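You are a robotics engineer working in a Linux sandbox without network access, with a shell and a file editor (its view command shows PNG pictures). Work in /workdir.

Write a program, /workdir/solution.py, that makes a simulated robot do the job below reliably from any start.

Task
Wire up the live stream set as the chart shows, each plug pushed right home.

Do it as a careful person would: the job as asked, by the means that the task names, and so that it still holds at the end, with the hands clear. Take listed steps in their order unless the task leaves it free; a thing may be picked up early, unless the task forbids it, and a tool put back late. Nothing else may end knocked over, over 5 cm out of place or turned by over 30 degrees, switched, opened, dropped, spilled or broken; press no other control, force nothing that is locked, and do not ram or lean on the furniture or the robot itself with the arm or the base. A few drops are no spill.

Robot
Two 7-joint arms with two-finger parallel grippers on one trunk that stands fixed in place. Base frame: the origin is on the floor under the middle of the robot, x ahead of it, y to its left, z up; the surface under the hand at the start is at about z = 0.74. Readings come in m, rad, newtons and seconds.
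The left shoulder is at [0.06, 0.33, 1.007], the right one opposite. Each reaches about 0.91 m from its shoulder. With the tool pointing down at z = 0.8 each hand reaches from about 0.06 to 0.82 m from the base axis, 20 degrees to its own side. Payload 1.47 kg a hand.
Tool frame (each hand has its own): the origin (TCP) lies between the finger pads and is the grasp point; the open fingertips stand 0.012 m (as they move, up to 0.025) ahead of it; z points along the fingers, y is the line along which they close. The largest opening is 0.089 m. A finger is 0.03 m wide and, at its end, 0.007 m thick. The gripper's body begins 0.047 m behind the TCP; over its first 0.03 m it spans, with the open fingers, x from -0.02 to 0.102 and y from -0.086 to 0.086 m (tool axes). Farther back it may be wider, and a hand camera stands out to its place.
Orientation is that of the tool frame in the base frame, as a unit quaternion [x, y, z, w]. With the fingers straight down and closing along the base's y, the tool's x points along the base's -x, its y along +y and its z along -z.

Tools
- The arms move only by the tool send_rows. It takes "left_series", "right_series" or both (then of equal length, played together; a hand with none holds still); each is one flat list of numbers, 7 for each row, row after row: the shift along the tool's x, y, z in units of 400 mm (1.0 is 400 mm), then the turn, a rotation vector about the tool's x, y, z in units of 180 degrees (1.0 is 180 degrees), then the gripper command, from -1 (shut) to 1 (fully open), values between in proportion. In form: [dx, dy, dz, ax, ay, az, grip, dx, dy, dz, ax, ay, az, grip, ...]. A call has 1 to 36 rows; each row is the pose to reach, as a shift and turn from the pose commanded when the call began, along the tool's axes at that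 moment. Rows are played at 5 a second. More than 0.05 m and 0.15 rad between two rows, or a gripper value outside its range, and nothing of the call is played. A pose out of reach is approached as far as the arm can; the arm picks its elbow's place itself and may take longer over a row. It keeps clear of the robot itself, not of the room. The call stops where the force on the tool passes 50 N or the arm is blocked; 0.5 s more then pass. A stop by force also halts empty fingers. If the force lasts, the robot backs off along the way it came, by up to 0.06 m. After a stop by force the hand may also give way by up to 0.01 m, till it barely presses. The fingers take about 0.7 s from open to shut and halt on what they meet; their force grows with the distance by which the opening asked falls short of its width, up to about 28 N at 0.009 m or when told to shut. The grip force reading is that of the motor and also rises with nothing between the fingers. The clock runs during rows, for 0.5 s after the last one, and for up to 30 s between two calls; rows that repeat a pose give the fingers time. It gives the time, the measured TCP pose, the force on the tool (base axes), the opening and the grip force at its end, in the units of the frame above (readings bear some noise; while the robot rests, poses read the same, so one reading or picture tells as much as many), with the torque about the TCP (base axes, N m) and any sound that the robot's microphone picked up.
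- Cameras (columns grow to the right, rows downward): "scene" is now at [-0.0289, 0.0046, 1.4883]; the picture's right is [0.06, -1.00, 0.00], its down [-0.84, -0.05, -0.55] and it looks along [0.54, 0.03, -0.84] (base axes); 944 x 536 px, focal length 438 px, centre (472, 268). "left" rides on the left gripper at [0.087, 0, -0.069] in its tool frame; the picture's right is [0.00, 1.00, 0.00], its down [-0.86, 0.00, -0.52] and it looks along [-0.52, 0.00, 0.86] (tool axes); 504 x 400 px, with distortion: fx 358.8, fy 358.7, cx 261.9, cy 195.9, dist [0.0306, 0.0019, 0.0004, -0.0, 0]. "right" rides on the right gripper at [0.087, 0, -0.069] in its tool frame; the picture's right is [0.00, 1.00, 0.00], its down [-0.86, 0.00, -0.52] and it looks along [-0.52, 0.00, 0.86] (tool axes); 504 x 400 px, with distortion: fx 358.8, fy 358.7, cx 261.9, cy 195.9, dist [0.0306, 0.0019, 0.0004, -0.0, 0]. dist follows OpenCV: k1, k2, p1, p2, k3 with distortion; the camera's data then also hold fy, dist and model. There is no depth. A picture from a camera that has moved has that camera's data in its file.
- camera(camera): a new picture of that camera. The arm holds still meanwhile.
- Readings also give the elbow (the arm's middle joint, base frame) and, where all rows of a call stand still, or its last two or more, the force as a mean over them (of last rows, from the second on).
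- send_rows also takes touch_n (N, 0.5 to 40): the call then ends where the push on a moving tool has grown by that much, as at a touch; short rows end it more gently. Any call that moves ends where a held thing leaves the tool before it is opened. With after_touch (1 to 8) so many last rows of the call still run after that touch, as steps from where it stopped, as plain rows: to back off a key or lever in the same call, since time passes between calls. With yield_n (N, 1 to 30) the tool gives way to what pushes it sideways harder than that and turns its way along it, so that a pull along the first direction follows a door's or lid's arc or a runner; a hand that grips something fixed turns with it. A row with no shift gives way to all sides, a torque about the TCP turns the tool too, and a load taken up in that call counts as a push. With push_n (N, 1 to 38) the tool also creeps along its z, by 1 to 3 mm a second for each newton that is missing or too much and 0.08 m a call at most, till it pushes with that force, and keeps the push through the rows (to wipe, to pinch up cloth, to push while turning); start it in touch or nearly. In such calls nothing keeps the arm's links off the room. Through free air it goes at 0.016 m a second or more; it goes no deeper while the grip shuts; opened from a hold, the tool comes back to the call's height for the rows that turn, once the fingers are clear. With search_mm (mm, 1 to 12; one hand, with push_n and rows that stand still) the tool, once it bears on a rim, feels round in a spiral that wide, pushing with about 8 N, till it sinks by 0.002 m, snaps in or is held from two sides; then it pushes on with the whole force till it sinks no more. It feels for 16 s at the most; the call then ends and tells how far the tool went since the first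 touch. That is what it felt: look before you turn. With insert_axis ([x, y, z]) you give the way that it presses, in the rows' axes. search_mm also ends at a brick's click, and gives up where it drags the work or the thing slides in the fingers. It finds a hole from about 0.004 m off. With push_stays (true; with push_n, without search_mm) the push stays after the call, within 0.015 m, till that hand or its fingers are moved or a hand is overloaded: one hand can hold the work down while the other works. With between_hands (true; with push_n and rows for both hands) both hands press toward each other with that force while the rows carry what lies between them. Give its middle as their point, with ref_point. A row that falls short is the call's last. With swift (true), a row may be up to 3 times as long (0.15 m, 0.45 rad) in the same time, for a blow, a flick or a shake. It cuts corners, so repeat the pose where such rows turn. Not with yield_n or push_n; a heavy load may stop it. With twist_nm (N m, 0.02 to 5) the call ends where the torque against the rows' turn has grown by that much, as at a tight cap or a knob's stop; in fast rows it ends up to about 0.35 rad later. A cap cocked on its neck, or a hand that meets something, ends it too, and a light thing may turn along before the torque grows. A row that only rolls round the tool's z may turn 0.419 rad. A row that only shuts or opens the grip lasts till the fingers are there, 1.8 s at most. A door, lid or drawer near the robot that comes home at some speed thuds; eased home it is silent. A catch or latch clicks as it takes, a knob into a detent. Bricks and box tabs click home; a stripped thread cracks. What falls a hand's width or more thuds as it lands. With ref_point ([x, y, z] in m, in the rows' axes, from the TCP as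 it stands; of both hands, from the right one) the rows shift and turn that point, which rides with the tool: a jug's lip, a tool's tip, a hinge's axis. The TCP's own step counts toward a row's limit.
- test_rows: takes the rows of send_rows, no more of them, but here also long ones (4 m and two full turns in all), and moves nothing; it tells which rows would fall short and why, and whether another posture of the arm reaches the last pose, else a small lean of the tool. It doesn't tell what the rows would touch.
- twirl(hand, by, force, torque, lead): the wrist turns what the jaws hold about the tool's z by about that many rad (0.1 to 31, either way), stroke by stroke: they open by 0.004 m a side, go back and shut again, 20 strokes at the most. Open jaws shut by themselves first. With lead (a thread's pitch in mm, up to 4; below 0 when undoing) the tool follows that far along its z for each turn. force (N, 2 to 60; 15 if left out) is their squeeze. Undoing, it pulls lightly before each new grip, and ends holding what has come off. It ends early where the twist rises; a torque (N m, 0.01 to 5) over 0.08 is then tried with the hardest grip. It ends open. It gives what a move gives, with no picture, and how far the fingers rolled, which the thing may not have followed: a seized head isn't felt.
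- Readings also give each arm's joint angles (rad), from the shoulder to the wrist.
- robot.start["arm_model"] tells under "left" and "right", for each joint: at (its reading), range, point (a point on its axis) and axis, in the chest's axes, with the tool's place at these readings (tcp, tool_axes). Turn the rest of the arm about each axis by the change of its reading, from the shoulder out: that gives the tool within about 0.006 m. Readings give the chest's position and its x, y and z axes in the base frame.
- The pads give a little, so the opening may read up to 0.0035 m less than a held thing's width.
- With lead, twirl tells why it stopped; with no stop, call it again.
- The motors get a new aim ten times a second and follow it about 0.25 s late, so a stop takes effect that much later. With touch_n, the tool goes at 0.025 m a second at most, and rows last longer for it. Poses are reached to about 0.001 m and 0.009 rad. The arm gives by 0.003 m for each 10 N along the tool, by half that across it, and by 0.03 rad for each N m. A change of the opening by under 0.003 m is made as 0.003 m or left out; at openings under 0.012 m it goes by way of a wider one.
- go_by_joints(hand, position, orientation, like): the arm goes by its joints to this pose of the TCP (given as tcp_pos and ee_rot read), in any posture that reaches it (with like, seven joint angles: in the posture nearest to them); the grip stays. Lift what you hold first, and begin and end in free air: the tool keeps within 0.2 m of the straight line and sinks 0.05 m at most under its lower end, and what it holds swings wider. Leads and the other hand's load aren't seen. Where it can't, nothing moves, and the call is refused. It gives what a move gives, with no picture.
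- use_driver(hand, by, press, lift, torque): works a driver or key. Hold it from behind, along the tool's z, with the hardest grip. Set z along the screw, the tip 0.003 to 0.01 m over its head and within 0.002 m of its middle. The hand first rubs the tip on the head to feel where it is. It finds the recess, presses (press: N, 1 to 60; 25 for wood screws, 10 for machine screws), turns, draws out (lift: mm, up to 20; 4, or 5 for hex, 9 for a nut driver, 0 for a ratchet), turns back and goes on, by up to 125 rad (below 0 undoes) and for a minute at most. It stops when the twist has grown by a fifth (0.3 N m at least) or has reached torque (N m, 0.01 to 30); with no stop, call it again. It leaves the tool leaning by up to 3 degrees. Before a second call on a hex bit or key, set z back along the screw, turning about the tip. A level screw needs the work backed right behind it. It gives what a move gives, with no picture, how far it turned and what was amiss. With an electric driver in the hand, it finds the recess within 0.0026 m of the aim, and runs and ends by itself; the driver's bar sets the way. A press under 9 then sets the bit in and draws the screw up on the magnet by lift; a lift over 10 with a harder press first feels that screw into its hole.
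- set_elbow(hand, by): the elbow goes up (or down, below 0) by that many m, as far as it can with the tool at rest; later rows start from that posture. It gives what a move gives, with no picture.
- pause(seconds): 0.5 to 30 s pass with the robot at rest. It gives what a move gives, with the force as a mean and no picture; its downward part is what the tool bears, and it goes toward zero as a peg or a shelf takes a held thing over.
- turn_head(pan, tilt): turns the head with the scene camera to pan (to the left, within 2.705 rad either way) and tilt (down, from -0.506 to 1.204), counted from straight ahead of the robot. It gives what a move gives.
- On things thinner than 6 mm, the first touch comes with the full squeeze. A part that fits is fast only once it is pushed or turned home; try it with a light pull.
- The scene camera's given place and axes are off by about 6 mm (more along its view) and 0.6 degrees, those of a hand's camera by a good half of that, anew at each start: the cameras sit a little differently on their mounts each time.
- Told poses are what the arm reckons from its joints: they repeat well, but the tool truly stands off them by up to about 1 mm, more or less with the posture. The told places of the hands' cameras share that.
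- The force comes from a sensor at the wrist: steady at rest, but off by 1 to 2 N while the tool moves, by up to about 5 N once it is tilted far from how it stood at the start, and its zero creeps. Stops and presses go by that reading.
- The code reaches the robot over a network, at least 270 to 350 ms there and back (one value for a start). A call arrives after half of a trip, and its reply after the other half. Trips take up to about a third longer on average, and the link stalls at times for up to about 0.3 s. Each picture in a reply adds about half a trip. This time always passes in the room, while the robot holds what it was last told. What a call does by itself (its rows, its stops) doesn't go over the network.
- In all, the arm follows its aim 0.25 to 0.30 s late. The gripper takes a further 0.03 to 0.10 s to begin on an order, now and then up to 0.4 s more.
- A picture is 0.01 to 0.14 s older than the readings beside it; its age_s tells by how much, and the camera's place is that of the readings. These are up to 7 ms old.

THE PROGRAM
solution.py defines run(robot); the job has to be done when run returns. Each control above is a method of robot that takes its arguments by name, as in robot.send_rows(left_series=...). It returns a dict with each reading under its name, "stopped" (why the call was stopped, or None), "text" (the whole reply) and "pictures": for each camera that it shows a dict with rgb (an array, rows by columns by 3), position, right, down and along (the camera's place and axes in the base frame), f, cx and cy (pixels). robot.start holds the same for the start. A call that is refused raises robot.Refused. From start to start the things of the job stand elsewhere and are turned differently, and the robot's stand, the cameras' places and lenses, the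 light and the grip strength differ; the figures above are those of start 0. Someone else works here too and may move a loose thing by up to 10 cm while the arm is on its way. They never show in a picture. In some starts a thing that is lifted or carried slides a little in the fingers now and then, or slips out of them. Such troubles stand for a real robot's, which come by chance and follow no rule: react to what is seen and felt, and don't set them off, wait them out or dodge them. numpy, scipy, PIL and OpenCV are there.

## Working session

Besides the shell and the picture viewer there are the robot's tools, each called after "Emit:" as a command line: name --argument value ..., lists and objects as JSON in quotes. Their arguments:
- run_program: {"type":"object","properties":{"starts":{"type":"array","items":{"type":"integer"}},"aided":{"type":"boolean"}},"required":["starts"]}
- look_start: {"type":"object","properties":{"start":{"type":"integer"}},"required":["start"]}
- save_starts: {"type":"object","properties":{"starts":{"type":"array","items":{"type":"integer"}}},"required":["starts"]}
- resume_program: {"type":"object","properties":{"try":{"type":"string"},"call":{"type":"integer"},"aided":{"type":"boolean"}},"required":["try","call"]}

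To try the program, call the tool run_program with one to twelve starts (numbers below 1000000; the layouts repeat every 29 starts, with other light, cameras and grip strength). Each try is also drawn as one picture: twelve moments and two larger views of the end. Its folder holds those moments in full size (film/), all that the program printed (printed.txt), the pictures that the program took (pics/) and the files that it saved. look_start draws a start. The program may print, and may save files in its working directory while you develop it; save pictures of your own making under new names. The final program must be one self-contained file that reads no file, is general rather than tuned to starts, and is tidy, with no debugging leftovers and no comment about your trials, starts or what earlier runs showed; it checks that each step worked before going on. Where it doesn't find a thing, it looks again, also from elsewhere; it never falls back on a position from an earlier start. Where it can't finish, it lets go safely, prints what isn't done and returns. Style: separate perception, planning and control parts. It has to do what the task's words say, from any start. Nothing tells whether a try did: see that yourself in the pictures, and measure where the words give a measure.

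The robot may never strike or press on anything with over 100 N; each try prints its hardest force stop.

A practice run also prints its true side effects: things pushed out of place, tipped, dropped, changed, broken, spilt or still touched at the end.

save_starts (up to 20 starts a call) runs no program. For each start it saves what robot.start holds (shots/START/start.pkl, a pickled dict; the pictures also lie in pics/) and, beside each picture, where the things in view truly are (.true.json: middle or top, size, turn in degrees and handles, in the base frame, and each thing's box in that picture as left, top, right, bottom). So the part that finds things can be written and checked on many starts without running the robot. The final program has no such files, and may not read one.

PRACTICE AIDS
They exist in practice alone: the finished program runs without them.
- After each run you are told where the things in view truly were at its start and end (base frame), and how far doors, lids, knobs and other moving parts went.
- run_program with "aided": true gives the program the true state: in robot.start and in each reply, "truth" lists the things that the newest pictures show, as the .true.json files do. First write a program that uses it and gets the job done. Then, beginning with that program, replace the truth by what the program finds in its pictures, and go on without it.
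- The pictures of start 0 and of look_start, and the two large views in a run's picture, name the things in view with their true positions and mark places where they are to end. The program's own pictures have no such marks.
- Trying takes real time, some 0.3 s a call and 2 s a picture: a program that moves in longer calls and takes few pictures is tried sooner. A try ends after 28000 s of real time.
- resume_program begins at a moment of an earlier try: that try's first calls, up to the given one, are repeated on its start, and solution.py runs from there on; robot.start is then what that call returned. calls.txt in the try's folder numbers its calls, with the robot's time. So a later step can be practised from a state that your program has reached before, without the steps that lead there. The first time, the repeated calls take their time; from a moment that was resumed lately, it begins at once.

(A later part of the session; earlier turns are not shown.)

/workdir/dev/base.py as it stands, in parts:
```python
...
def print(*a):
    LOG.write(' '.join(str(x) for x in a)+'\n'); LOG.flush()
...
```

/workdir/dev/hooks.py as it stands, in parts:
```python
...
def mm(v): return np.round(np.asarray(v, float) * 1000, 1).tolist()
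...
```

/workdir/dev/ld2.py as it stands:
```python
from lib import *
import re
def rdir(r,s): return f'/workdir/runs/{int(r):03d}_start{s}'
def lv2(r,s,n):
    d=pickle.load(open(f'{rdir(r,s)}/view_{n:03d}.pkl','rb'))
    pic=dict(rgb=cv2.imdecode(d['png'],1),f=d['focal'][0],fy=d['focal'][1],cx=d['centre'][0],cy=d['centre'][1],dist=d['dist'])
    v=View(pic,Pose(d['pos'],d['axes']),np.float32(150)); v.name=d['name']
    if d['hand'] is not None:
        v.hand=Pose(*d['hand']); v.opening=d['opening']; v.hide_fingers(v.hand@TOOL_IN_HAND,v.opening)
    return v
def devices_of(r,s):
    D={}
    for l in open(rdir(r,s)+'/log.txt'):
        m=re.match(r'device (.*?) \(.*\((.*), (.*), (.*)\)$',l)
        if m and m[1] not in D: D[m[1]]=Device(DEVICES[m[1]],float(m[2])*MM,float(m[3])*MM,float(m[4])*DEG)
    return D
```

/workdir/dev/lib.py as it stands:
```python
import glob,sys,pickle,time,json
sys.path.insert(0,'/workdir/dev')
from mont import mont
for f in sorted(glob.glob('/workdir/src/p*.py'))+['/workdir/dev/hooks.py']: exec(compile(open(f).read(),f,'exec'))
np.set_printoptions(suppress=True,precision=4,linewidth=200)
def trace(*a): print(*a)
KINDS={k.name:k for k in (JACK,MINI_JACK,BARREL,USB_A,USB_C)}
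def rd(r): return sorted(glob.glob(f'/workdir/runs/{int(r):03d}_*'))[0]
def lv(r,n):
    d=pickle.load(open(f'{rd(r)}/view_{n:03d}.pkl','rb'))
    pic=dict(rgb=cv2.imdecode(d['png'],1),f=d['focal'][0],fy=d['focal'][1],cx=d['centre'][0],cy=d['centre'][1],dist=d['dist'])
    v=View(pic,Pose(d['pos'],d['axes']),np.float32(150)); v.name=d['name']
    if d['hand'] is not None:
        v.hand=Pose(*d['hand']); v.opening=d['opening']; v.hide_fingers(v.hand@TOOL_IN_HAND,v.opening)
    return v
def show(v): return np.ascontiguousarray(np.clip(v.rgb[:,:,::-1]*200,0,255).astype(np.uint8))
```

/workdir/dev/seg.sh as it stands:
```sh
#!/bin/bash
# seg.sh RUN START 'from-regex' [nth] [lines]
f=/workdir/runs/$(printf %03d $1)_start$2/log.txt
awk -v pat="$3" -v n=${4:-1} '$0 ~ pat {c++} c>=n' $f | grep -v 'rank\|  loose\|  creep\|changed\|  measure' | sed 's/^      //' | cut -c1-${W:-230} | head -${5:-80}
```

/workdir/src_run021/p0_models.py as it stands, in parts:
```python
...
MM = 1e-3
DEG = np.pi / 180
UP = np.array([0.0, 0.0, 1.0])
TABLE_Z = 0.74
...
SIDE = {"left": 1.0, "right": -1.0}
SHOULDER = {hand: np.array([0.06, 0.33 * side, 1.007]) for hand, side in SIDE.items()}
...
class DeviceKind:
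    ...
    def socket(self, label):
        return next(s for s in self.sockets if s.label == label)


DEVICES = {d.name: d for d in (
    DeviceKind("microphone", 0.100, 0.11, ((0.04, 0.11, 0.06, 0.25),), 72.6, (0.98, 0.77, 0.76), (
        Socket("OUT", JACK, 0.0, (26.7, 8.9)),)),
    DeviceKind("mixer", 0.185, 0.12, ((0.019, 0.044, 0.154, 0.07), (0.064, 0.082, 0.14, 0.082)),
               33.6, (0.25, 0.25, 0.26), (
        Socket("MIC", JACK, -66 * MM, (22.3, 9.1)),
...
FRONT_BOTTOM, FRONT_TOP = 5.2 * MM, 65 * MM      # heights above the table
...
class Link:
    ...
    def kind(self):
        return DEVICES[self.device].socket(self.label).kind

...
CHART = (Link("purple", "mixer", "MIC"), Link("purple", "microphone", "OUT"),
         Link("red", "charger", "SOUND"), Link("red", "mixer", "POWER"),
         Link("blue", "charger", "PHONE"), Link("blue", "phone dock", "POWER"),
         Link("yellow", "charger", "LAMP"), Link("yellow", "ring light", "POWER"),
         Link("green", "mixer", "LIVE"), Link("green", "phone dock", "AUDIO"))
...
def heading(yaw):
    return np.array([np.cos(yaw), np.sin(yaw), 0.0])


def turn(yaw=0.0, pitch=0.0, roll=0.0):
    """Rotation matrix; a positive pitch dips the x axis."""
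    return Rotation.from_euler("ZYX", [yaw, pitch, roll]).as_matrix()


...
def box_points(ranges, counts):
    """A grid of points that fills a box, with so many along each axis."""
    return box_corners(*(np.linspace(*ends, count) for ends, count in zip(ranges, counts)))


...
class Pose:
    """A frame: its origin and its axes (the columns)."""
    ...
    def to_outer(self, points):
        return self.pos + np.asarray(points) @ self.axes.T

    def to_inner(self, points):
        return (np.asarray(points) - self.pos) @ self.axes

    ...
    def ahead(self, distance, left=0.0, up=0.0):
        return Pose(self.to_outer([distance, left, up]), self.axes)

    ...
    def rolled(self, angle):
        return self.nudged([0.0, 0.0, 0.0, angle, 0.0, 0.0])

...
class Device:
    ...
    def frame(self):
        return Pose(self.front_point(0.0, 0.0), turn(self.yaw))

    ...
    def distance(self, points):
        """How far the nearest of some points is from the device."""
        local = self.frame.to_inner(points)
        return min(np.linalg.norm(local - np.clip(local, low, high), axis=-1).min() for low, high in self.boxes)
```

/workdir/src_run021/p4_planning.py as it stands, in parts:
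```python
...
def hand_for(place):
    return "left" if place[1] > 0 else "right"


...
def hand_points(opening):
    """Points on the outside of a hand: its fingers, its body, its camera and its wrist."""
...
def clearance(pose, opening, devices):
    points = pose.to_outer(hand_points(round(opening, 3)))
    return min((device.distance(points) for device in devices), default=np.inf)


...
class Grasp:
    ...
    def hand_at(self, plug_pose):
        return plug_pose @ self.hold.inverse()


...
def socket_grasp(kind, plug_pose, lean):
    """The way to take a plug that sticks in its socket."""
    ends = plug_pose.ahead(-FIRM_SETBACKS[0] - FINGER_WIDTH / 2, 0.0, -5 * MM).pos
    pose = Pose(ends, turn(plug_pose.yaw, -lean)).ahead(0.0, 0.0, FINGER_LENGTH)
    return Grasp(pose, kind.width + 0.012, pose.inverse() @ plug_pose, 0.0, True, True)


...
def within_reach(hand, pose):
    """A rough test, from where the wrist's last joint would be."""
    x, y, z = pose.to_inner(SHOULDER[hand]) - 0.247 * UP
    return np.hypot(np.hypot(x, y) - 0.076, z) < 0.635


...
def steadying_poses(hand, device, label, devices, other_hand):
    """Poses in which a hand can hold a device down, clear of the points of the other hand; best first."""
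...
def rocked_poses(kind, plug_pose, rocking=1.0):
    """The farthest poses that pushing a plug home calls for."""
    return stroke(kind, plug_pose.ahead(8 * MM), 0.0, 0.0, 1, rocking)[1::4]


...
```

```bash
cd /workdir/dev && cat > t19.py <<'E'
from ld2 import *
from itertools import islice
DD={s:devices_of(17,s) for s in (0,2,3,7)}
DD.update({s:devices_of(21,s) for s in (30,33,34,37,10,13,16,18)})
def first_hand(link,D):
    outward = 0.0 if link.kind.is_round else -2 * DEVICES[link.device].socket(link.label).offset
    return hand_for(D[link.device].seat(link.label).ahead(0.0, outward).pos)
def plan(link,D,ph,lean):
    d=D[link.device]; seat=d.seat(link.label); hh='left' if ph=='right' else 'right'
    g=socket_grasp(link.kind,seat,lean)
    for roll in np.array((0.45, 0.25, 0.0) if link.kind.is_round else (0.0,)) * SIDE[hh]:
        home=seat.rolled(roll)
        poses=[g.hand_at(p) for p in (home.ahead(-0.003),*rocked_poses(link.kind,home,0.5))]
        if not all(within_reach(ph,p) for p in poses): continue
        taken=np.vstack([p.to_outer(hand_points(link.kind.width)) for p in poses])
        n=len(list(islice(steadying_poses(hh,d,link.label,list(D.values()),taken),5)))
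        if n: return '%.2f:%d'%(abs(roll),n)
    return '-'
for i in map(int,sys.argv[1:]):
    link=CHART[i]; print(link)
    for s,D in DD.items():
        seat=D[link.device].seat(link.label); out=[]
        f=first_hand(link,D)
        for ph in (f,'left' if f=='right' else 'right'):
            for lean in (0,8,15,22):
                g=socket_grasp(link.kind,seat,lean*DEG)
                if all(within_reach(ph,g.hand_at(p)) for p in rocked_poses(link.kind,seat)):
                    out.append(f'{ph} lean {lean} {plan(link,D,ph,lean*DEG)}'); break
            else: out.append(f'{ph} no reach')
            if not out[-1].endswith(('-','reach')) and not out[-1].endswith((':1',':2')): break
        print('  ',s,mm(seat.pos[:2]),out,flush=True)
E
(time python3 t19.py 0 1 2 3 4 > /tmp/a.txt) 2>&1 | grep real & (python3 t19.py 5 6 7 8 9 > /tmp/b.txt); wait; cat /tmp/a.txt /tmp/b.txt
```

```text
real	0m36.370s
purple lead to mixer MIC
   0 [619.3, 196.7] ['left lean 0 0.45:5']
   2 [733.0, 200.5] ['left lean 0 0.45:5']
   3 [591.5, 193.7] ['left lean 0 0.45:5']
   7 [684.0, 307.4] ['left lean 0 0.45:5']
   30 [702.1, 244.0] ['left lean 0 0.45:5']
   33 [628.7, 158.2] ['left lean 0 0.45:5']
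   34 [697.2, 244.0] ['left lean 0 0.45:5']
   37 [655.5, 192.9] ['left lean 0 0.45:5']
   10 [661.1, 202.9] ['left lean 0 0.45:5']
   13 [708.9, 258.6] ['left lean 0 0.45:5']
   16 [685.4, 358.0] ['left lean 0 0.45:5']
   18 [641.2, 246.4] ['left lean 0 0.45:5']
purple lead to microphone OUT
   0 [644.2, 312.5] ['left lean 0 0.45:2', 'right no reach']
   2 [707.2, 312.1] ['left lean 0 -', 'right no reach']
   3 [618.5, 310.5] ['left lean 0 0.45:5']
   7 [706.6, 415.5] ['left lean 0 -', 'right no reach']
   30 [736.1, 356.4] ['left lean 0 -', 'right no reach']
   33 [626.1, 265.5] ['left lean 0 0.45:4']
   34 [723.3, 357.6] ['left lean 0 -', 'right no reach']
   37 [676.1, 310.9] ['left lean 0 0.45:3']
   10 [674.6, 321.5] ['left lean 0 0.45:1', 'right no reach']
   13 [688.1, 367.0] ['left lean 0 -', 'right no reach']
   16 [674.1, 468.4] ['left lean 0 -', 'right no reach']
   18 [648.6, 338.6] ['left lean 0 0.45:1', 'right no reach']
red lead to charger SOUND
   0 [597.9, -20.2] ['left lean 0 0.00:5']
   2 [689.0, -19.4] ['left lean 8 0.00:5']
   3 [635.5, -25.6] ['left lean 0 0.00:5']
   7 [704.3, 80.5] ['left lean 0 0.00:5']
   30 [678.9, 24.2] ['left lean 0 0.00:5']
   33 [606.3, -69.2] ['left lean 0 0.00:5']
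   34 [728.1, 31.0] ['left lean 8 0.00:5']
   37 [709.8, -20.4] ['left lean 8 0.00:1', 'right lean 8 -']
   10 [679.2, -22.9] ['left lean 8 0.00:5']
   13 [675.4, 34.9] ['left lean 0 0.00:5']
   16 [690.2, 130.9] ['left lean 0 0.00:5']
   18 [620.7, 26.9] ['left lean 0 0.00:5']
red lead to mixer POWER
   0 [618.4, 108.7] ['left lean 0 0.00:5']
   2 [716.3, 114.1] ['left lean 0 0.00:5']
   3 [584.4, 106.0] ['left lean 0 0.00:5']
   7 [677.9, 219.7] ['left lean 0 0.00:5']
   30 [716.5, 157.2] ['left lean 0 0.00:1', 'right no reach']
   33 [615.4, 71.3] ['left lean 0 0.00:5']
   34 [712.9, 157.5] ['left lean 0 0.00:2', 'right no reach']
   37 [658.3, 104.9] ['left lean 0 0.00:5']
   10 [652.0, 115.3] ['left lean 0 0.00:5']
   13 [712.4, 170.7] ['left lean 0 0.00:5']
   16 [693.7, 270.4] ['left lean 0 0.00:2', 'right no reach']
   18 [638.0, 158.4] ['left lean 0 0.00:5']
blue lead to charger PHONE
   0 [590.7, -65.6] ['right lean 0 0.00:5']
   2 [689.0, -65.4] ['right lean 0 0.00:5']
   3 [634.0, -71.6] ['right lean 0 0.00:5']
   7 [704.1, 34.5] ['left lean 8 0.00:5']
   30 [673.9, -21.5] ['right lean 0 0.00:5']
   33 [607.4, -115.2] ['right lean 0 0.00:5']
   34 [714.9, -13.1] ['right lean 8 0.00:3']
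   37 [709.2, -66.4] ['right lean 0 0.00:5']
   10 [683.9, -68.7] ['right lean 0 0.00:5']
   13 [670.0, -10.8] ['right lean 0 0.00:5']
   16 [690.2, 84.9] ['left lean 0 0.00:5']
   18 [625.7, -18.8] ['right lean 0 0.00:5']
blue lead to phone dock POWER
   0 [581.3, -250.0] ['right lean 0 0.00:5']
   2 [653.0, -247.1] ['right lean 0 0.00:5']
   3 [664.7, -261.8] ['right lean 0 0.00:5']
   7 [705.0, -154.7] ['right lean 0 0.00:5']
   30 [678.2, -202.5] ['right lean 0 0.00:5']
   33 [570.5, -306.7] ['right lean 0 0.00:5']
   34 [689.2, -214.0] ['right lean 0 0.00:5']
   37 [650.6, -259.9] ['right lean 0 0.00:5']
   10 [664.1, -259.8] ['right lean 0 0.00:5']
   13 [698.9, -197.9] ['right lean 0 0.00:5']
   16 [728.4, -103.2] ['right lean 8 0.00:5']
   18 [627.2, -199.3] ['right lean 0 0.00:5']
yellow lead to charger LAMP
   0 [583.5, -111.0] ['right lean 0 0.45:5']
   2 [689.0, -111.4] ['right lean 0 0.45:5']
   3 [632.5, -117.6] ['right lean 0 0.45:5']
   7 [703.9, -11.5] ['right lean 8 0.45:5']
   30 [668.9, -67.2] ['right lean 0 0.45:5']
   33 [608.5, -161.2] ['right lean 0 0.45:5']
   34 [701.7, -57.2] ['right lean 8 0.45:5']
   37 [708.6, -112.4] ['right lean 0 0.45:5']
   10 [688.6, -114.5] ['right lean 0 0.45:5']
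   13 [664.6, -56.5] ['right lean 0 0.45:5']
   16 [690.2, 38.9] ['left lean 0 0.45:2', 'right lean 15 0.45:5']
   18 [630.7, -64.5] ['right lean 0 0.45:5']
yellow lead to ring light POWER
   0 [588.3, -395.4] ['right lean 0 0.45:3']
   2 [689.0, -394.6] ['right lean 0 -', 'left no reach']
   3 [586.2, -403.6] ['right lean 0 0.45:5']
   7 [700.1, -303.4] ['right lean 0 -', 'left no reach']
   30 [680.4, -348.9] ['right lean 0 -', 'left no reach']
   33 [592.2, -448.7] ['right lean 0 -', 'left no reach']
   34 [689.1, -344.9] ['right lean 0 -', 'left no reach']
   37 [640.3, -395.4] ['right lean 0 -', 'left no reach']
   10 [638.2, -404.0] ['right lean 0 -', 'left no reach']
   13 [676.1, -345.3] ['right lean 0 -', 'left no reach']
   16 [684.8, -249.2] ['right lean 0 0.45:5']
   18 [631.2, -347.9] ['right lean 0 0.45:5']
green lead to mixer LIVE
   0 [617.9, 64.7] ['left lean 0 0.45:5']
   2 [708.0, 70.9] ['left lean 0 0.45:5']
   3 [580.9, 62.1] ['left lean 0 0.45:5']
   7 [674.8, 175.8] ['left lean 0 0.45:5']
   30 [723.7, 113.8] ['left lean 8 0.45:1', 'right no reach']
   33 [608.7, 27.8] ['left lean 0 0.45:5']
   34 [720.8, 114.2] ['left lean 8 0.45:2', 'right no reach']
   37 [659.7, 60.9] ['left lean 0 0.45:5']
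   10 [647.5, 71.5] ['left lean 0 0.45:5']
   13 [714.1, 126.8] ['left lean 0 0.45:4']
   16 [697.8, 226.6] ['left lean 0 -', 'right no reach']
   18 [636.4, 114.4] ['left lean 0 0.45:5']
green lead to phone dock AUDIO
   0 [586.9, -202.4] ['right lean 0 0.45:2', 'left lean 22 0.45:5']
   2 [652.0, -199.1] ['right lean 0 0.45:3']
   3 [661.1, -214.0] ['right lean 0 0.45:2', 'left no reach']
   7 [711.4, -107.1] ['right lean 0 0.45:2', 'left no reach']
   30 [678.6, -154.5] ['right lean 0 0.45:2', 'left no reach']
   33 [573.1, -258.7] ['right lean 0 0.45:3']
   34 [689.2, -166.0] ['right lean 0 0.45:2', 'left no reach']
   37 [648.8, -211.9] ['right lean 0 0.45:5']
   10 [662.3, -211.8] ['right lean 0 0.45:4']
   13 [700.5, -149.9] ['right lean 0 0.45:1', 'left no reach']
   16 [723.2, -55.4] ['right lean 8 0.45:5']
   18 [622.0, -151.5] ['right lean 0 0.45:2', 'left lean 22 0.45:5']
```

```bash
cd /workdir && W=260 dev/seg.sh 21 34 'NEXT green lead to mixer' 1 900 | grep -v '^view\|  gap fit\|^\. ' | grep -n '' | sed -n '1,90p' | cut -c1-250
```

```text
1:NEXT green lead to mixer LIVE
2:  examined mini jack [619.5, 38.0, 746.0] -32.2 rough off [2.5, -2.0, -0.0]
3:test left [710.3, 119.0, 794.1] [10.3, -0.0, -11.2] every row is in reach
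4:  grasp green lead to mixer LIVE left firm cost 1.0 open 22.0 angles [-32.2, 0.0, 0.0] hold [20.0, 0.0, -20.5] place None
5:  width 12.2 z 0.0
6:  held 0.56 [-0.3, -0.3, -0.0] [0.0, 0.1, -0.2]
7:  sight (711.1, 182.2, 10.3) (711.3, 182.0, 8.9)
8:  held 0.61 [-0.1, 0.1, -0.0] [-0.0, 0.1, -0.1]
9:  held 0.63 [0.1, -0.2, -0.0] [-0.0, -0.0, -0.1]
10:  touch [0.0, 0.0] depth 6.4 at [-7.6, 0.4, 0.3]
11:  watch creep [2.4, -1.5] (713.8, 180.5, 8.9) felt 3.9 seen 3.6 snap False
12:test left [710.8, 124.2, 791.4] [9.1, 0.1, -31.4] every row is in reach
13:test left [711.3, 120.6, 793.2] [9.1, 0.0, -19.9] every row is in reach
14:test left [712.1, 115.7, 794.4] [9.1, -0.0, -5.6] every row is in reach
15:  watch creep [5.1, -2.3] (716.4, 179.7, 8.9) felt 2.0 seen 2.6 snap False
16:  watch creep [9.2, -2.0] (720.5, 180.0, 8.9) felt 1.9 seen 2.5 snap False
17:  watch creep [13.5, -1.1] (724.9, 180.9, 8.9) felt 1.9 seen 2.5 snap False
18:  watch creep False (726.8, 182.6, 11.0) felt 1.6 seen 2.9 snap False
19:inspect green lead to mixer LIVE (726.8, 182.6, 11.0) (726.3, 182.8, 12.8)
20:test left [728.4, 119.6, 793.6] [12.8, 0.0, -11.2] left hand would fall short: row 1 (row 1: the arm is stretched; short by 0.009 m and 0.035 rad; another posture of the arm reaches the last pose)
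21:test left [725.0, 118.8, 793.4] [14.4, -7.8, -11.3] every row is in reach
22:  width 12.2 z -0.2
23:  watch creep [3.3, -2.1] (729.7, 180.7, 12.8) felt 1.9 seen 1.3 snap False
24:test left [726.9, 122.9, 790.9] [17.0, -6.8, -31.6] every row is in reach
25:test left [727.7, 119.4, 792.6] [15.6, -7.5, -20.1] every row is in reach
26:test left [728.8, 114.8, 793.7] [13.6, -8.0, -5.6] every row is in reach
27:  watch creep [5.2, -3.0] (731.5, 179.8, 12.8) felt 1.2 seen -0.4 snap False
28:  watch creep False (735.2, 182.1, 14.3) felt 3.1 seen 2.9 snap False
29:  watch creep False (738.8, 184.1, 15.3) felt 3.7 seen 3.5 snap False
30:inspect green lead to mixer LIVE (738.8, 184.1, 15.3) (738.4, 184.0, 15.9)
31:test left [743.9, 120.9, 793.6] [15.9, 0.0, -11.2] left hand would fall short: row 1, 2 (row 1: the arm is stretched; short by 0.029 m and 0.105 rad; another posture of the arm reaches the last pose)
32:test left [740.6, 119.9, 793.4] [17.5, -7.8, -11.3] every row is in reach
33:  width 12.2 z 0.6
34:  watch creep [4.4, -2.1] (742.9, 181.8, 15.9) felt 1.5 seen 1.6 snap False
35:test left [743.3, 124.0, 790.9] [20.1, -6.8, -31.6] every row is in reach
36:test left [744.2, 120.6, 792.6] [18.7, -7.5, -20.1] every row is in reach
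37:test left [745.6, 116.0, 793.7] [16.7, -8.0, -5.6] every row is in reach
38:  watch creep False (745.7, 182.7, 17.4) felt 2.7 seen 3.0 snap False
39:  watch creep False (749.1, 184.7, 18.3) felt 3.0 seen 2.9 snap False
40:  watch creep False (752.3, 186.6, 18.8) felt 1.9 seen 2.7 snap False
41:inspect green lead to mixer LIVE (752.3, 186.6, 18.8) (752.1, 186.7, 19.4)
42:test left [761.4, 124.1, 793.6] [19.4, 0.0, -11.2] left hand would fall short: row 1, 2 (row 1: the arm is stretched; short by 0.054 m and 0.175 rad; another posture of the arm reaches the last pose)
43:test left [758.1, 122.9, 793.4] [20.9, -7.8, -11.3] left hand would fall short: row 1 (row 1: the arm is stretched; short by 0.038 m and 0.157 rad; another posture of the arm reaches the last pose)
44:test left [755.3, 121.8, 792.8] [22.3, -14.7, -11.6] every row is in reach
45:  width 12.2 z 0.3
46:  watch creep [2.6, -1.1] (754.7, 185.6, 19.4) felt -0.4 seen -0.8 snap False
47:test left [755.9, 126.6, 790.3] [27.3, -12.8, -32.3] every row is in reach
48:test left [757.0, 123.4, 792.0] [24.6, -14.1, -20.6] every row is in reach
49:test left [758.6, 119.0, 793.1] [20.9, -14.9, -5.8] every row is in reach
50:  watch creep [5.1, -2.9] (757.2, 183.8, 19.4) felt -3.3 seen -3.8 snap True
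51:device mixer (757.1, 185.6, 20.0) (757.8, 184.9, 21.5)
52:NEXT red lead to charger SOUND
53:  examined USB-A [601.6, 183.1, 745.1] -3.2 rough off [2.4, 0.9, -0.0]
54:test left [715.4, 34.8, 793.9] [-16.7, -3.4, 0.0] left hand would fall short: row 4 (row 4: the arm is stretched; short by 0.026 m and 0.035 rad; another posture of the arm reaches the last pose)
55:test right [715.4, 34.8, 793.9] [-16.7, -3.4, 0.0] right hand would fall short: row 2, 3, 4, 5, 6 (row 2: the arm would meet the other arm; short by 0.114 m and 0.175 rad; no clear posture reaches the last pose from here; it does with the tool tur
56:test left [715.4, 34.8, 793.9] [-16.7, -3.4, 0.0] left hand would fall short: row 4 (row 4: the arm is stretched; short by 0.026 m and 0.035 rad; another posture of the arm reaches the last pose)
57:test right [715.4, 34.8, 793.9] [-16.7, -3.4, 0.0] right hand would fall short: row 2, 3, 4, 5, 6 (row 2: the arm would meet the other arm; short by 0.114 m and 0.192 rad; no clear posture reaches the last pose from here; it does with the tool tur
58:test left [715.4, 34.8, 793.9] [-16.7, -3.4, 0.0] left hand would fall short: row 4 (row 4: the arm is stretched; short by 0.024 m and 0.035 rad; another posture of the arm reaches the last pose)
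59:test right [715.4, 34.8, 793.9] [-16.7, -3.4, 0.0] right hand would fall short: row 2, 3, 4, 5, 6 (row 2: the arm would meet the other arm; short by 0.114 m and 0.122 rad; no clear posture reaches the last pose from here; it does with the tool tur
60:test left [715.4, 34.8, 793.9] [-16.7, -3.4, 0.0] left hand would fall short: row 4 (row 4: the arm is stretched; short by 0.025 m and 0.035 rad; another posture of the arm reaches the last pose)
61:test right [715.4, 34.8, 793.9] [-16.7, -3.4, 0.0] right hand would fall short: row 2, 3, 4, 5, 6 (row 2: the arm would meet the other arm; short by 0.114 m and 0.209 rad; no clear posture reaches the last pose from here; it does with the tool tur
62:test left [715.4, 34.8, 793.9] [-16.7, -3.4, 0.0] left hand would fall short: row 4 (row 4: the arm is stretched; short by 0.026 m and 0.035 rad; another posture of the arm reaches the last pose)
63:test right [715.4, 34.8, 793.9] [-16.7, -3.4, 0.0] right hand would fall short: row 2, 3, 4, 5, 6 (row 2: the arm would meet the other arm; short by 0.114 m and 0.105 rad; no clear posture reaches the last pose from here; it does with the tool tur
64:test left [715.4, 34.8, 793.9] [-16.7, -3.4, 0.0] left hand would fall short: row 4 (row 4: the arm is stretched; short by 0.024 m and 0.035 rad; another posture of the arm reaches the last pose)
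65:test right [715.4, 34.8, 793.9] [-16.7, -3.4, 0.0] right hand would fall short: row 2, 3, 4, 5, 6 (row 2: the arm would meet the other arm; short by 0.114 m and 0.227 rad; no clear posture reaches the last pose from here; it does with the tool tur
66:test left [715.4, 34.8, 793.9] [-16.7, -3.4, 0.0] left hand would fall short: row 4 (row 4: the arm is stretched; short by 0.026 m and 0.035 rad; another posture of the arm reaches the last pose)
67:test right [715.4, 34.8, 793.9] [-16.7, -3.4, 0.0] right hand would fall short: row 2, 3, 4, 5, 6 (row 2: the arm would meet the other arm; short by 0.114 m and 0.087 rad; no clear posture reaches the last pose from here; it does with the tool tur
68:test left [712.0, 35.8, 795.6] [-16.7, -11.4, -0.0] every row is in reach
69:  grasp red lead to charger SOUND left firm cost 1.0 open 28.0 angles [-3.2, -8.0, 0.0] hold [20.0, 0.0, -26.3] place None
70:  width 17.9 z -0.3
71:  held 0.55 [0.8, -0.3, 0.0] [0.0, -0.4, -0.3]
72:  sight (714.9, -13.1, -16.7) (715.7, -13.1, -16.7)
73:  held 0.57 [0.5, 0.1, 0.0] [-0.0, -3.0, -0.2]
74:  held 0.52 [-0.3, -0.1, -0.0] [-0.0, -2.5, -0.3]
75:  touch [0.0, 0.0] depth 5.2 at [-2.8, 0.0, 0.1]
76:  watch creep [0.6, -0.3] (716.3, -13.3, -16.7) felt -0.9 seen -1.0 snap True
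77:NEXT red lead to mixer POWER
78:  examined USB-C [618.4, 285.2, 744.8] 37.5 rough off [-0.4, 0.8, -0.0]
79:test left [753.5, 159.5, 794.2] [21.5, -3.4, -0.0] left hand would fall short: row 4 (row 4: the arm is stretched; short by 0.007 m and 0.0 rad; another posture of the arm reaches the last pose)
80:test right [753.5, 159.5, 794.2] [21.5, -3.4, -0.0] right hand would fall short: row 2, 3, 4, 5, 6 (row 2: the arm would meet the other arm; short by 0.129 m and 0.262 rad; no clear posture reaches the last pose from here)
81:test left [753.5, 159.5, 794.2] [21.5, -3.4, -0.0] every row is in reach
82:  grasp red lead to mixer POWER left firm cost 2.2 open 29.5 angles [47.5, 0.0, 0.0] hold [20.0, 0.0, -21.7] place None
83:  width 14.1 z 0.1
84:  held 0.55 [1.1, -0.4, -0.0] [0.0, 0.1, -0.2]
85:  sight (757.8, 184.9, 21.5) (757.9, 184.8, 21.4)
86:  held 0.57 [0.8, -0.2, -0.0] [0.0, -1.2, 0.2]
87:  held 0.54 [0.0, -0.3, -0.0] [0.0, 0.8, -0.6]
88:  touch [0.0, 0.0] depth 0.5 at [-5.5, -0.3, -0.1]
89:  watch creep [0.1, -0.1] (758.0, 184.7, 21.4) felt 1.4 seen 1.1 snap False
90:  watch creep [1.1, 0.5] (759.0, 185.3, 21.4) felt -0.5 seen -0.6 snap True
```

```bash
cd /workdir/dev && cat > t20.py <<'E'
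from ld2 import *
DD={s:devices_of(17,s) for s in (7,)}
DD.update({s:devices_of(21,s) for s in (30,34,13,16)})
def pressing(hand, device, label):
    kind, fingers = device.kind, hand_points(0.0)[hand_points(0.0)[:, 2] < -0.02]
    edge = kind.width / 2 - 10 * MM
    spots = box_points(((10 * MM, kind.depth - 0.02), (-edge, edge), (FRONT_TOP, FRONT_TOP)), (5, 7, 1))
    for bearing, lean, spin in product((80,90,100,110,120,130,140), (25, 40, 55,62, 70,78), range(-30, 181, 15)):
        tilt = Rotation.from_rotvec(lean * DEG * heading((bearing * SIDE[hand] + 90) * DEG))
        axes = tilt.as_matrix() @ turn(spin * DEG * SIDE[hand])
        ends = fingers @ axes.T
        lowest = ends[ends[:, 2] < ends[:, 2].min() + 2 * MM].mean(axis=0)
        for spot in spots:
            yield (bearing,lean,spin,mm(spot[:2])), Pose(device.frame.to_outer(spot) - lowest, axes)
def margin(hand,pose):
    x, y, z = pose.to_inner(SHOULDER[hand]) - 0.247 * UP
    return 0.635-np.hypot(np.hypot(x, y) - 0.076, z)
link=CHART[int(sys.argv[1])]; ph=sys.argv[2]; hh='left' if ph=='right' else 'right'
for s,D in DD.items():
    d=D[link.device]; seat=d.seat(link.label); nb=[o for o in D.values() if o is not d]
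    C=[]
    for key,pose in pressing(hh,d,link.label):
        m=margin(hh,pose)
        if m<0: continue
        q=pose.to_outer(hand_points(0.0))
        if not(q[:,2].min()>TABLE_Z+0.055 and q[:,0].max()<d.x+d.kind.depth and d.distance(q+6*MM*UP)>4.5*MM): continue
        C.append((key,m,clearance(pose,0.0,nb),q))
    for lean in (0,8,15):
        g=socket_grasp(link.kind,seat,lean*DEG)
        home=seat.rolled(0.45*SIDE[hh]*link.kind.is_round)
        poses=[g.hand_at(p) for p in (home.ahead(-0.003),*rocked_poses(link.kind,home,0.5))]
        T=KDTree(np.vstack([p.to_outer(hand_points(link.kind.width)) for p in poses]))
        R=[(key,m,c,T.query(q,distance_upper_bound=0.05)[0].min()) for key,m,c,q in C if c>0.004]
        R=[r for r in R if r[3]>0.006]
        R.sort(key=lambda r:-min(r[1]/1.5,r[2]*1.5,r[3]))
        print(s,'lean',lean,len(C),len(R),[(r[0],round(r[1]*1000),round(r[2]*1000),round(min(r[3],0.05)*1000)) for r in R[:3]],flush=True)
E
python3 t20.py 8 left > /tmp/a.txt & python3 t20.py 3 left > /tmp/b.txt; wait; cat /tmp/a.txt; echo; cat /tmp/b.txt
```

```text
7 lean 0 1328 283 [((110, 70, 90, [55.0, -82.5]), 45, 19, 30), ((110, 70, 75, [55.0, -82.5]), 48, 17, 28), ((110, 70, 105, [55.0, -82.5]), 47, 18, 26)]
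7 lean 8 1328 345 [((110, 70, 90, [55.0, -82.5]), 45, 19, 36), ((100, 70, 90, [32.5, -82.5]), 42, 19, 28), ((110, 70, 105, [55.0, -82.5]), 47, 18, 32)]
7 lean 15 1328 406 [((110, 70, 90, [32.5, -82.5]), 64, 21, 31), ((110, 70, 90, [55.0, -82.5]), 45, 19, 37), ((100, 70, 90, [32.5, -82.5]), 42, 19, 32)]
30 lean 0 1328 27 [((120, 70, 120, [55.0, -82.5]), 39, 18, 11), ((120, 70, 90, [77.5, -82.5]), 19, 7, 12), ((110, 70, 90, [32.5, -82.5]), 41, 7, 12)]
30 lean 8 1328 43 [((110, 55, -15, [32.5, -82.5]), 23, 9, 14), ((120, 55, 0, [55.0, -82.5]), 20, 8, 11), ((110, 62, 90, [32.5, -82.5]), 35, 17, 11)]
30 lean 15 1328 56 [((110, 62, 90, [32.5, -82.5]), 35, 17, 15), ((110, 70, 90, [10.0, -82.5]), 62, 11, 12), ((120, 70, 120, [77.5, -82.5]), 18, 18, 15)]
34 lean 0 1374 46 [((110, 70, 105, [55.0, -82.5]), 23, 17, 16), ((110, 70, 90, [55.0, -82.5]), 21, 13, 20), ((110, 70, 90, [32.5, -82.5]), 43, 19, 12)]
34 lean 8 1374 72 [((110, 70, 90, [32.5, -82.5]), 43, 19, 16), ((110, 70, 90, [55.0, -82.5]), 21, 13, 18), ((110, 55, -15, [32.5, -82.5]), 25, 10, 14)]
34 lean 15 1374 93 [((110, 70, 105, [55.0, -82.5]), 23, 17, 16), ((110, 70, 90, [32.5, -82.5]), 43, 19, 15), ((110, 70, 90, [55.0, -82.5]), 21, 13, 18)]
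13 lean 0 1266 94 [((110, 70, 105, [55.0, -82.5]), 29, 17, 22), ((110, 62, 105, [55.0, -82.5]), 24, 27, 17), ((120, 70, 105, [77.5, -82.5]), 27, 14, 15)]
13 lean 8 1266 134 [((110, 70, 105, [55.0, -82.5]), 29, 17, 23), ((110, 62, 90, [32.5, -82.5]), 42, 17, 19), ((110, 62, 105, [55.0, -82.5]), 24, 27, 20)]
13 lean 15 1266 177 [((110, 62, 90, [32.5, -82.5]), 42, 17, 22), ((110, 70, 105, [55.0, -82.5]), 29, 17, 24), ((110, 55, 90, [32.5, -82.5]), 34, 26, 18)]
16 lean 0 553 28 [((130, 78, 105, [32.5, -82.5]), 29, 12, 12), ((110, 70, 75, [32.5, -82.5]), 17, 8, 13), ((120, 55, 15, [10.0, -82.5]), 28, 9, 11)]
16 lean 8 553 44 [((120, 70, 90, [32.5, -82.5]), 27, 14, 14), ((130, 78, 105, [32.5, -82.5]), 29, 12, 13), ((110, 70, 75, [32.5, -82.5]), 17, 8, 18)]
16 lean 15 553 72 [((120, 70, 90, [32.5, -82.5]), 27, 14, 13), ((110, 70, 90, [10.0, -82.5]), 34, 21, 12), ((120, 55, 15, [10.0, -82.5]), 28, 9, 12)]

7 lean 0 1328 360 [((110, 70, 90, [55.0, -82.5]), 45, 19, 34), ((120, 70, 105, [55.0, -82.5]), 62, 20, 28), ((120, 62, 120, [55.0, -82.5]), 55, 24, 28)]
7 lean 8 1328 451 [((120, 70, 105, [55.0, -82.5]), 62, 20, 31), ((110, 70, 90, [55.0, -82.5]), 45, 19, 37), ((120, 62, 120, [55.0, -82.5]), 55, 24, 28)]
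7 lean 15 1328 514 [((110, 70, 90, [32.5, -82.5]), 64, 21, 32), ((120, 62, 105, [55.0, -82.5]), 56, 25, 31), ((120, 70, 105, [55.0, -82.5]), 62, 20, 38)]
30 lean 0 1328 61 [((120, 70, 120, [55.0, -82.5]), 39, 18, 20), ((120, 70, 105, [55.0, -82.5]), 40, 15, 17), ((120, 62, 150, [55.0, -82.5]), 32, 11, 16)]
30 lean 8 1328 85 [((120, 70, 120, [55.0, -82.5]), 39, 18, 20), ((120, 70, 105, [55.0, -82.5]), 40, 15, 19), ((120, 62, 150, [55.0, -82.5]), 32, 11, 15)]
30 lean 15 1328 104 [((120, 70, 105, [55.0, -82.5]), 40, 15, 20), ((120, 70, 120, [55.0, -82.5]), 39, 18, 20), ((120, 62, 135, [55.0, -82.5]), 32, 19, 17)]
34 lean 0 1374 93 [((120, 70, 120, [55.0, -82.5]), 41, 18, 19), ((120, 70, 105, [55.0, -82.5]), 42, 18, 16), ((110, 70, 105, [55.0, -82.5]), 23, 17, 27)]
34 lean 8 1374 131 [((110, 70, 90, [32.5, -82.5]), 43, 19, 22), ((120, 70, 120, [55.0, -82.5]), 41, 18, 19), ((120, 70, 105, [55.0, -82.5]), 42, 18, 18)]
34 lean 15 1374 154 [((110, 70, 90, [32.5, -82.5]), 43, 19, 24), ((120, 70, 120, [55.0, -82.5]), 41, 18, 18), ((120, 70, 105, [55.0, -82.5]), 42, 18, 18)]
13 lean 0 1266 147 [((120, 70, 120, [55.0, -82.5]), 46, 18, 27), ((120, 70, 105, [55.0, -82.5]), 47, 14, 22), ((120, 62, 120, [55.0, -82.5]), 40, 30, 20)]
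13 lean 8 1266 196 [((120, 70, 120, [55.0, -82.5]), 46, 18, 28), ((110, 55, 150, [32.5, -82.5]), 32, 15, 22), ((120, 70, 105, [55.0, -82.5]), 47, 14, 25)]
13 lean 15 1266 237 [((120, 70, 120, [55.0, -82.5]), 46, 18, 28), ((120, 62, 135, [55.0, -82.5]), 39, 19, 25), ((120, 62, 105, [55.0, -82.5]), 41, 24, 23)]
16 lean 0 553 80 [((120, 55, 15, [10.0, -82.5]), 28, 9, 13), ((130, 55, 30, [10.0, -82.5]), 39, 11, 13), ((130, 62, 15, [10.0, -82.5]), 42, 8, 12)]
16 lean 8 553 112 [((130, 55, 30, [10.0, -82.5]), 39, 11, 15), ((120, 55, 0, [10.0, -82.5]), 28, 10, 15), ((120, 55, 180, [10.0, -82.5]), 28, 10, 15)]
16 lean 15 553 127 [((120, 78, 120, [10.0, -82.5]), 48, 11, 15), ((120, 62, 150, [10.0, -82.5]), 39, 11, 15), ((120, 62, 135, [10.0, -82.5]), 39, 19, 14)]
```

```bash
cd /workdir && W=200 dev/seg.sh 21 13 'NEXT red lead to mixer POWER' 1 900 | grep -v '^view' | awk '/^NEXT/{c++} c<=1' | grep -n '' | sed -n '14,75p'
```

```text
14:  sight (712.9, 194.6, 2.5) (712.7, 194.2, 1.7)
15:  held 0.54 [0.2, 0.2, -0.0] [0.0, 0.9, 0.2]
16:. l 320.1 [681.7, 171.5, 795.8] [2.3, -0.4, 0.3] err [-0.1, -0.2, 0.1] 0.4 F [-0.5, -0.1, -0.4] w 14.1 J [-0.0, 0.8, 0.4, 1.4, -0.3, 1.0, -2.7] 
17:  held 0.54 [-0.0, 0.3, -0.0] [-0.0, 0.8, 0.1]
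18:  touch [0.0, 0.0] depth 1.0 at [-5.0, -0.3, 0.2]
19:. l 328.0 [691.4, 171.1, 796.1] [2.3, 0.4, -0.3] err [-3.8, -1.6, 0.4] 0.3 F [-9.5, -0.1, 4.4] w 14.1 J [-0.0, 0.9, 0.4, 1.3, -0.3, 1.0, -2.7] 
20:  gap fit 0.51 [-3.6, -1.0, -0.1] [0.0, 1.3, 0.2]
21:  watch creep [1.1, 0.1] (713.8, 194.3, 1.7) felt 3.7 seen 3.6 snap False
22:. l 334.2 [693.4, 170.8, 796.0] [2.1, 0.6, -0.4] err [-3.9, -1.8, -1.2] 0.6 F [-6.9, -1.9, 0.2] w 14.1 J [-0.0, 0.9, 0.4, 1.3, -0.3, 1.0, -2.7] 
23:  gap fit 0.52 [-3.0, -2.2, -0.1] [-0.0, 1.1, 0.1]
24:  watch creep [2.8, 1.0] (715.4, 195.2, 1.7) felt 3.5 seen 3.0 snap False
25:. l 335.9 [693.3, 170.9, 796.0] [2.1, 0.5, -0.6] err [-0.1, 0.1, -0.0] 0.2 F [-0.3, -2.3, -0.6] w 14.1 J [-0.0, 0.9, 0.4, 1.3, -0.3, 1.0, -2.7] 
26:test left [703.9, 173.3, 795.0] [2.3, -1.8, -0.0] every row is in reach
27:test right [760.1, 98.8, 813.8] [-102.7, 67.7, 25.5] every row is in reach
28:  hold red lead to mixer POWER right roll -0.0 spot [50.1, -81.4] z [-0.6  -0.72  0.34] cam [0.08 0.37 0.93] room 18.4
29:. l 338.7 [693.3, 170.9, 796.0] [2.1, 0.5, -0.6] err [-0.1, 0.1, -0.0] 0.2 F [0.0, -2.7, -0.7] w 14.1 J [-0.0, 0.9, 0.4, 1.3, -0.3, 1.0, -2.7] 
30:. r 343.4 [658.9, 29.7, 889.4] [-103.5, 67.6, 24.7] err [-0.8, -1.4, 0.3] 0.3 F [1.1, 1.9, 1.4] w 0.0 J [0.4, 0.6, 0.1, 1.8, 2.4, 0.5, -2.8] 
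31:. r 349.4 [760.4, 98.7, 849.5] [-102.6, 67.8, 25.7] err [-0.7, 0.4, 0.2] 0.1 F [1.0, 1.8, 1.7] w 0.0 J [0.5, 1.0, 0.1, 1.2, 2.2, 0.4, -2.6] 
32:  steady touch True [0.6, 0.1, 2.7]
33:. r 353.6 [761.2, 99.2, 830.7] [-102.7, 67.1, 25.5] err [-4.9, 1.2, 1.4] 0.5 F [-3.7, 2.4, 3.9] w 0.0 J [0.5, 1.1, 0.1, 1.1, 2.2, 0.4, -2.6] 
34:. r 355.0 [761.2, 99.3, 830.0] [-103.1, 66.7, 25.0] err [-9.9, 2.1, 3.0] 1.0 F [-8.8, 4.2, 5.8] w 0.0 J [0.5, 1.1, 0.1, 1.1, 2.1, 0.4, -2.6] 
35:. r 356.5 [761.4, 99.4, 829.3] [-103.4, 66.4, 24.9] err [-14.2, 2.4, 4.1] 1.3 F [-12.9, 4.0, 8.0] w 0.0 J [0.5, 1.1, 0.1, 1.1, 2.1, 0.3, -2.6] 
36:. r 357.7 [761.7, 99.2, 829.3] [-103.3, 66.4, 25.1] err [-17.7, 3.6, 5.0] 1.2 F [-16.3, 3.6, 8.7] w 0.0 J [0.5, 1.1, 0.1, 1.1, 2.1, 0.3, -2.6] 
37:. r 359.0 [761.9, 99.3, 829.3] [-103.1, 66.3, 25.4] err [-20.1, 5.2, 5.8] 1.3 F [-18.9, 4.5, 13.6] w 0.0 J [0.5, 1.1, 0.1, 1.1, 2.1, 0.3, -2.6] 
38:. r 360.2 [761.9, 99.4, 829.3] [-103.1, 66.3, 25.4] err [-22.0, 5.8, 4.7] 1.3 F [-18.7, 7.1, 7.5] w 0.0 J [0.5, 1.1, 0.1, 1.1, 2.1, 0.3, -2.6] 
39:. r 361.4 [762.4, 99.2, 829.4] [-103.0, 66.2, 25.5] err [-23.9, 5.5, 5.9] 1.4 F [-20.5, 4.3, 15.4] w 0.0 J [0.5, 1.1, 0.1, 1.1, 2.1, 0.3, -2.6] 
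40:. r 362.7 [762.4, 99.3, 829.6] [-102.5, 66.3, 25.9] err [-25.5, 6.4, 4.3] 1.3 F [-22.5, 6.1, 8.6] w 0.0 J [0.5, 1.1, 0.1, 1.1, 2.1, 0.3, -2.6] 
41:. r 363.8 [762.5, 99.3, 829.6] [-102.5, 66.3, 25.9] err [-25.9, 6.9, 5.5] 1.3 F [-22.9, 6.4, 8.8] w 0.0 J [0.5, 1.1, 0.1, 1.1, 2.1, 0.3, -2.6] 
42:. r 364.8 [762.5, 99.2, 829.6] [-102.5, 66.3, 25.9] err [-26.2, 7.3, 6.8] 1.3 F [-23.5, 6.3, 12.4] w 0.0 J [0.5, 1.1, 0.1, 1.1, 2.1, 0.3, -2.6] 
43:. l 370.5 [697.0, 169.9, 796.3] [2.3, 1.0, -0.6] err [-4.5, -0.5, 0.4] 0.5 F [-9.7, 0.9, 3.4] w 14.1 J [-0.0, 0.9, 0.4, 1.3, -0.3, 1.1, -2.7] 
44:  gap fit 0.26 [-3.8, -0.5, 0.0] [0.2, 5.4, 4.2]
45:  watch creep [5.4, 2.2] (718.1, 196.4, 1.7) felt 2.8 seen 3.8 snap False
46:. l 376.6 [701.6, 169.5, 796.2] [2.1, 1.0, -0.6] err [-4.8, -2.7, -0.9] 0.5 F [-11.0, -0.7, 2.9] w 14.1 J [-0.0, 0.9, 0.4, 1.2, -0.3, 1.1, -2.7] 
47:  gap fit 0.21 [0.5, -0.7, 0.0] [0.0, 6.2, 4.7]
48:  watch creep False None felt -1.8 seen -0.5 snap False
49:. l 382.9 [705.8, 169.6, 796.5] [1.8, 1.2, -0.6] err [-4.7, -3.0, -1.7] 0.6 F [-6.2, -2.3, -1.6] w 14.1 J [-0.0, 0.9, 0.4, 1.2, -0.3, 1.1, -2.7] 
50:  gap fit 0.2 [5.1, -0.3, 0.0] [0.1, 5.5, 5.5]
51:  watch creep False None felt -5.9 seen None snap False
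52:. l 384.6 [705.7, 169.6, 796.4] [1.8, 1.2, -0.7] err [-0.1, 0.0, -0.1] 0.1 F [3.2, -1.7, -3.4] w 14.1 J [-0.0, 0.9, 0.4, 1.2, -0.3, 1.1, -2.7] 
53:. r 387.6 [762.0, 98.9, 829.4] [-102.5, 66.2, 25.8] err [0.3, -0.3, 0.4] 0.2 F [0.5, 2.1, 1.7] w 0.0 J [0.5, 1.1, 0.1, 1.1, 2.1, 0.4, -2.6] 
54:. r 389.0 [761.9, 99.4, 850.1] [-101.9, 66.4, 26.3] err [-0.5, -0.5, 0.4] 0.3 F [1.3, 2.1, 1.5] w 0.0 J [0.5, 1.0, 0.1, 1.1, 2.1, 0.3, -2.5] 
55:. r 394.1 [299.0, -499.6, 977.5] [-65.0, 0.5, 0.5] err [-0.8, -0.7, -2.5] 0.7 F [-0.3, -0.3, -0.3] w 0.0 J [-0.3, -0.7, -0.3, 2.6, -0.2, 1.2, -2.5] 
56:. r 396.1 [299.9, -500.5, 977.7] [-65.1, 0.0, 0.3] err [1.2, 0.4, 0.2] 0.5 F [-0.1, -0.0, -0.1] w 88.8 J [-0.3, -0.7, -0.3, 2.6, -0.2, 1.2, -2.5] 
57:. l 398.2 [705.7, 169.5, 796.4] [1.9, 1.2, -0.6] err [-0.1, -0.1, -0.1] 0.1 F [-0.8, -0.2, -0.5] w 14.1 J [-0.0, 0.9, 0.4, 1.2, -0.3, 1.1, -2.7] 
58:. l 399.8 [705.7, 169.6, 796.4] [1.9, 1.2, -0.6] err [-0.1, 0.0, -0.1] 0.1 F [-0.2, -0.2, -0.3] w 26.0 J [-0.0, 0.9, 0.4, 1.2, -0.3, 1.1, -2.7] 
59:. l 401.2 [705.6, 169.8, 847.0] [1.9, 1.2, -0.6] err [-0.2, 0.2, -0.0] 0.1 F [-0.6, -0.2, -0.6] w 26.0 J [-0.0, 0.9, 0.4, 1.2, -0.3, 1.2, -2.7] 
60:. l 403.5 [689.4, 173.5, 847.2] [1.8, 0.1, -0.2] err [0.6, -0.0, 0.2] 0.3 F [-0.3, -0.2, -0.5] w 88.8 J [-0.0, 0.8, 0.4, 1.3, -0.3, 1.1, -2.7] 
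61:inspect red lead to mixer POWER (718.1, 196.4, 1.7) (725.4, 191.7, 4.4)
62:  gap fit 0.71 [-3.0, 0.1, -0.0] [-0.0, 3.8, -2.7]
63:test left [714.0, 168.8, 792.6] [4.4, -3.4, 0.0] every row is in reach
64:. l 406.6 [703.5, 168.0, 818.6] [4.4, -0.2, 0.3] err [-0.6, 0.0, -0.4] 0.4 F [-0.2, -0.1, -0.4] w 25.6 J [-0.0, 0.9, 0.4, 1.3, -0.3, 1.1, -2.6] 
65:. l 408.9 [704.2, 168.1, 794.7] [4.4, -0.1, -0.2] err [0.1, 0.1, 0.7] 0.3 F [-0.3, 0.0, -0.5] w 25.6 J [-0.0, 0.9, 0.4, 1.3, -0.3, 1.0, -2.6] 
66:. l 410.5 [704.2, 168.0, 794.8] [4.4, -0.2, -0.2] err [0.1, -0.0, 0.8] 0.3 F [-0.3, -0.6, -0.4] w 14.1 J [-0.0, 0.9, 0.4, 1.3, -0.3, 1.0, -2.6] 
67:  width 14.1 z 0.8
68:. l 416.6 [707.2, 167.9, 795.0] [4.1, 0.2, 0.0] err [-2.8, -1.1, 1.0] 0.4 F [-8.1, 0.9, 3.5] w 14.1 J [0.0, 0.9, 0.4, 1.2, -0.3, 1.1, -2.7] 
69:  gap fit 0.49 [-1.7, -2.1, -0.0] [0.3, 3.4, -1.3]
70:  watch creep [2.1, 0.6] (727.4, 192.4, 4.4) felt 2.2 seen 1.7 snap False
71:. l 418.4 [707.2, 167.9, 795.0] [4.1, 0.2, 0.0] err [0.0, 0.0, 0.0] 0.0 F [-0.5, -0.5, -0.4] w 14.1 J [0.0, 0.9, 0.4, 1.2, -0.3, 1.1, -2.7] 
72:test left [716.6, 169.4, 793.3] [4.4, -1.7, -0.0] every row is in reach
73:test right [765.5, 98.9, 818.3] [-165.6, 38.9, -42.6] every row is in reach
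74:  hold red lead to mixer POWER right roll -0.0 spot [31.0, -84.5] z [-0.28 -0.77  0.57] cam [0.75 0.19 0.63] room 17.7
75:. l 421.1 [707.2, 167.9, 795.0] [4.1, 0.2, 0.0] err [0.0, 0.0, 0.0] 0.0 F [-0.3, -0.3, -0.4] w 14.1 J [0.0, 0.9, 0.4, 1.2, -0.3, 1.1, -2.7] 
```

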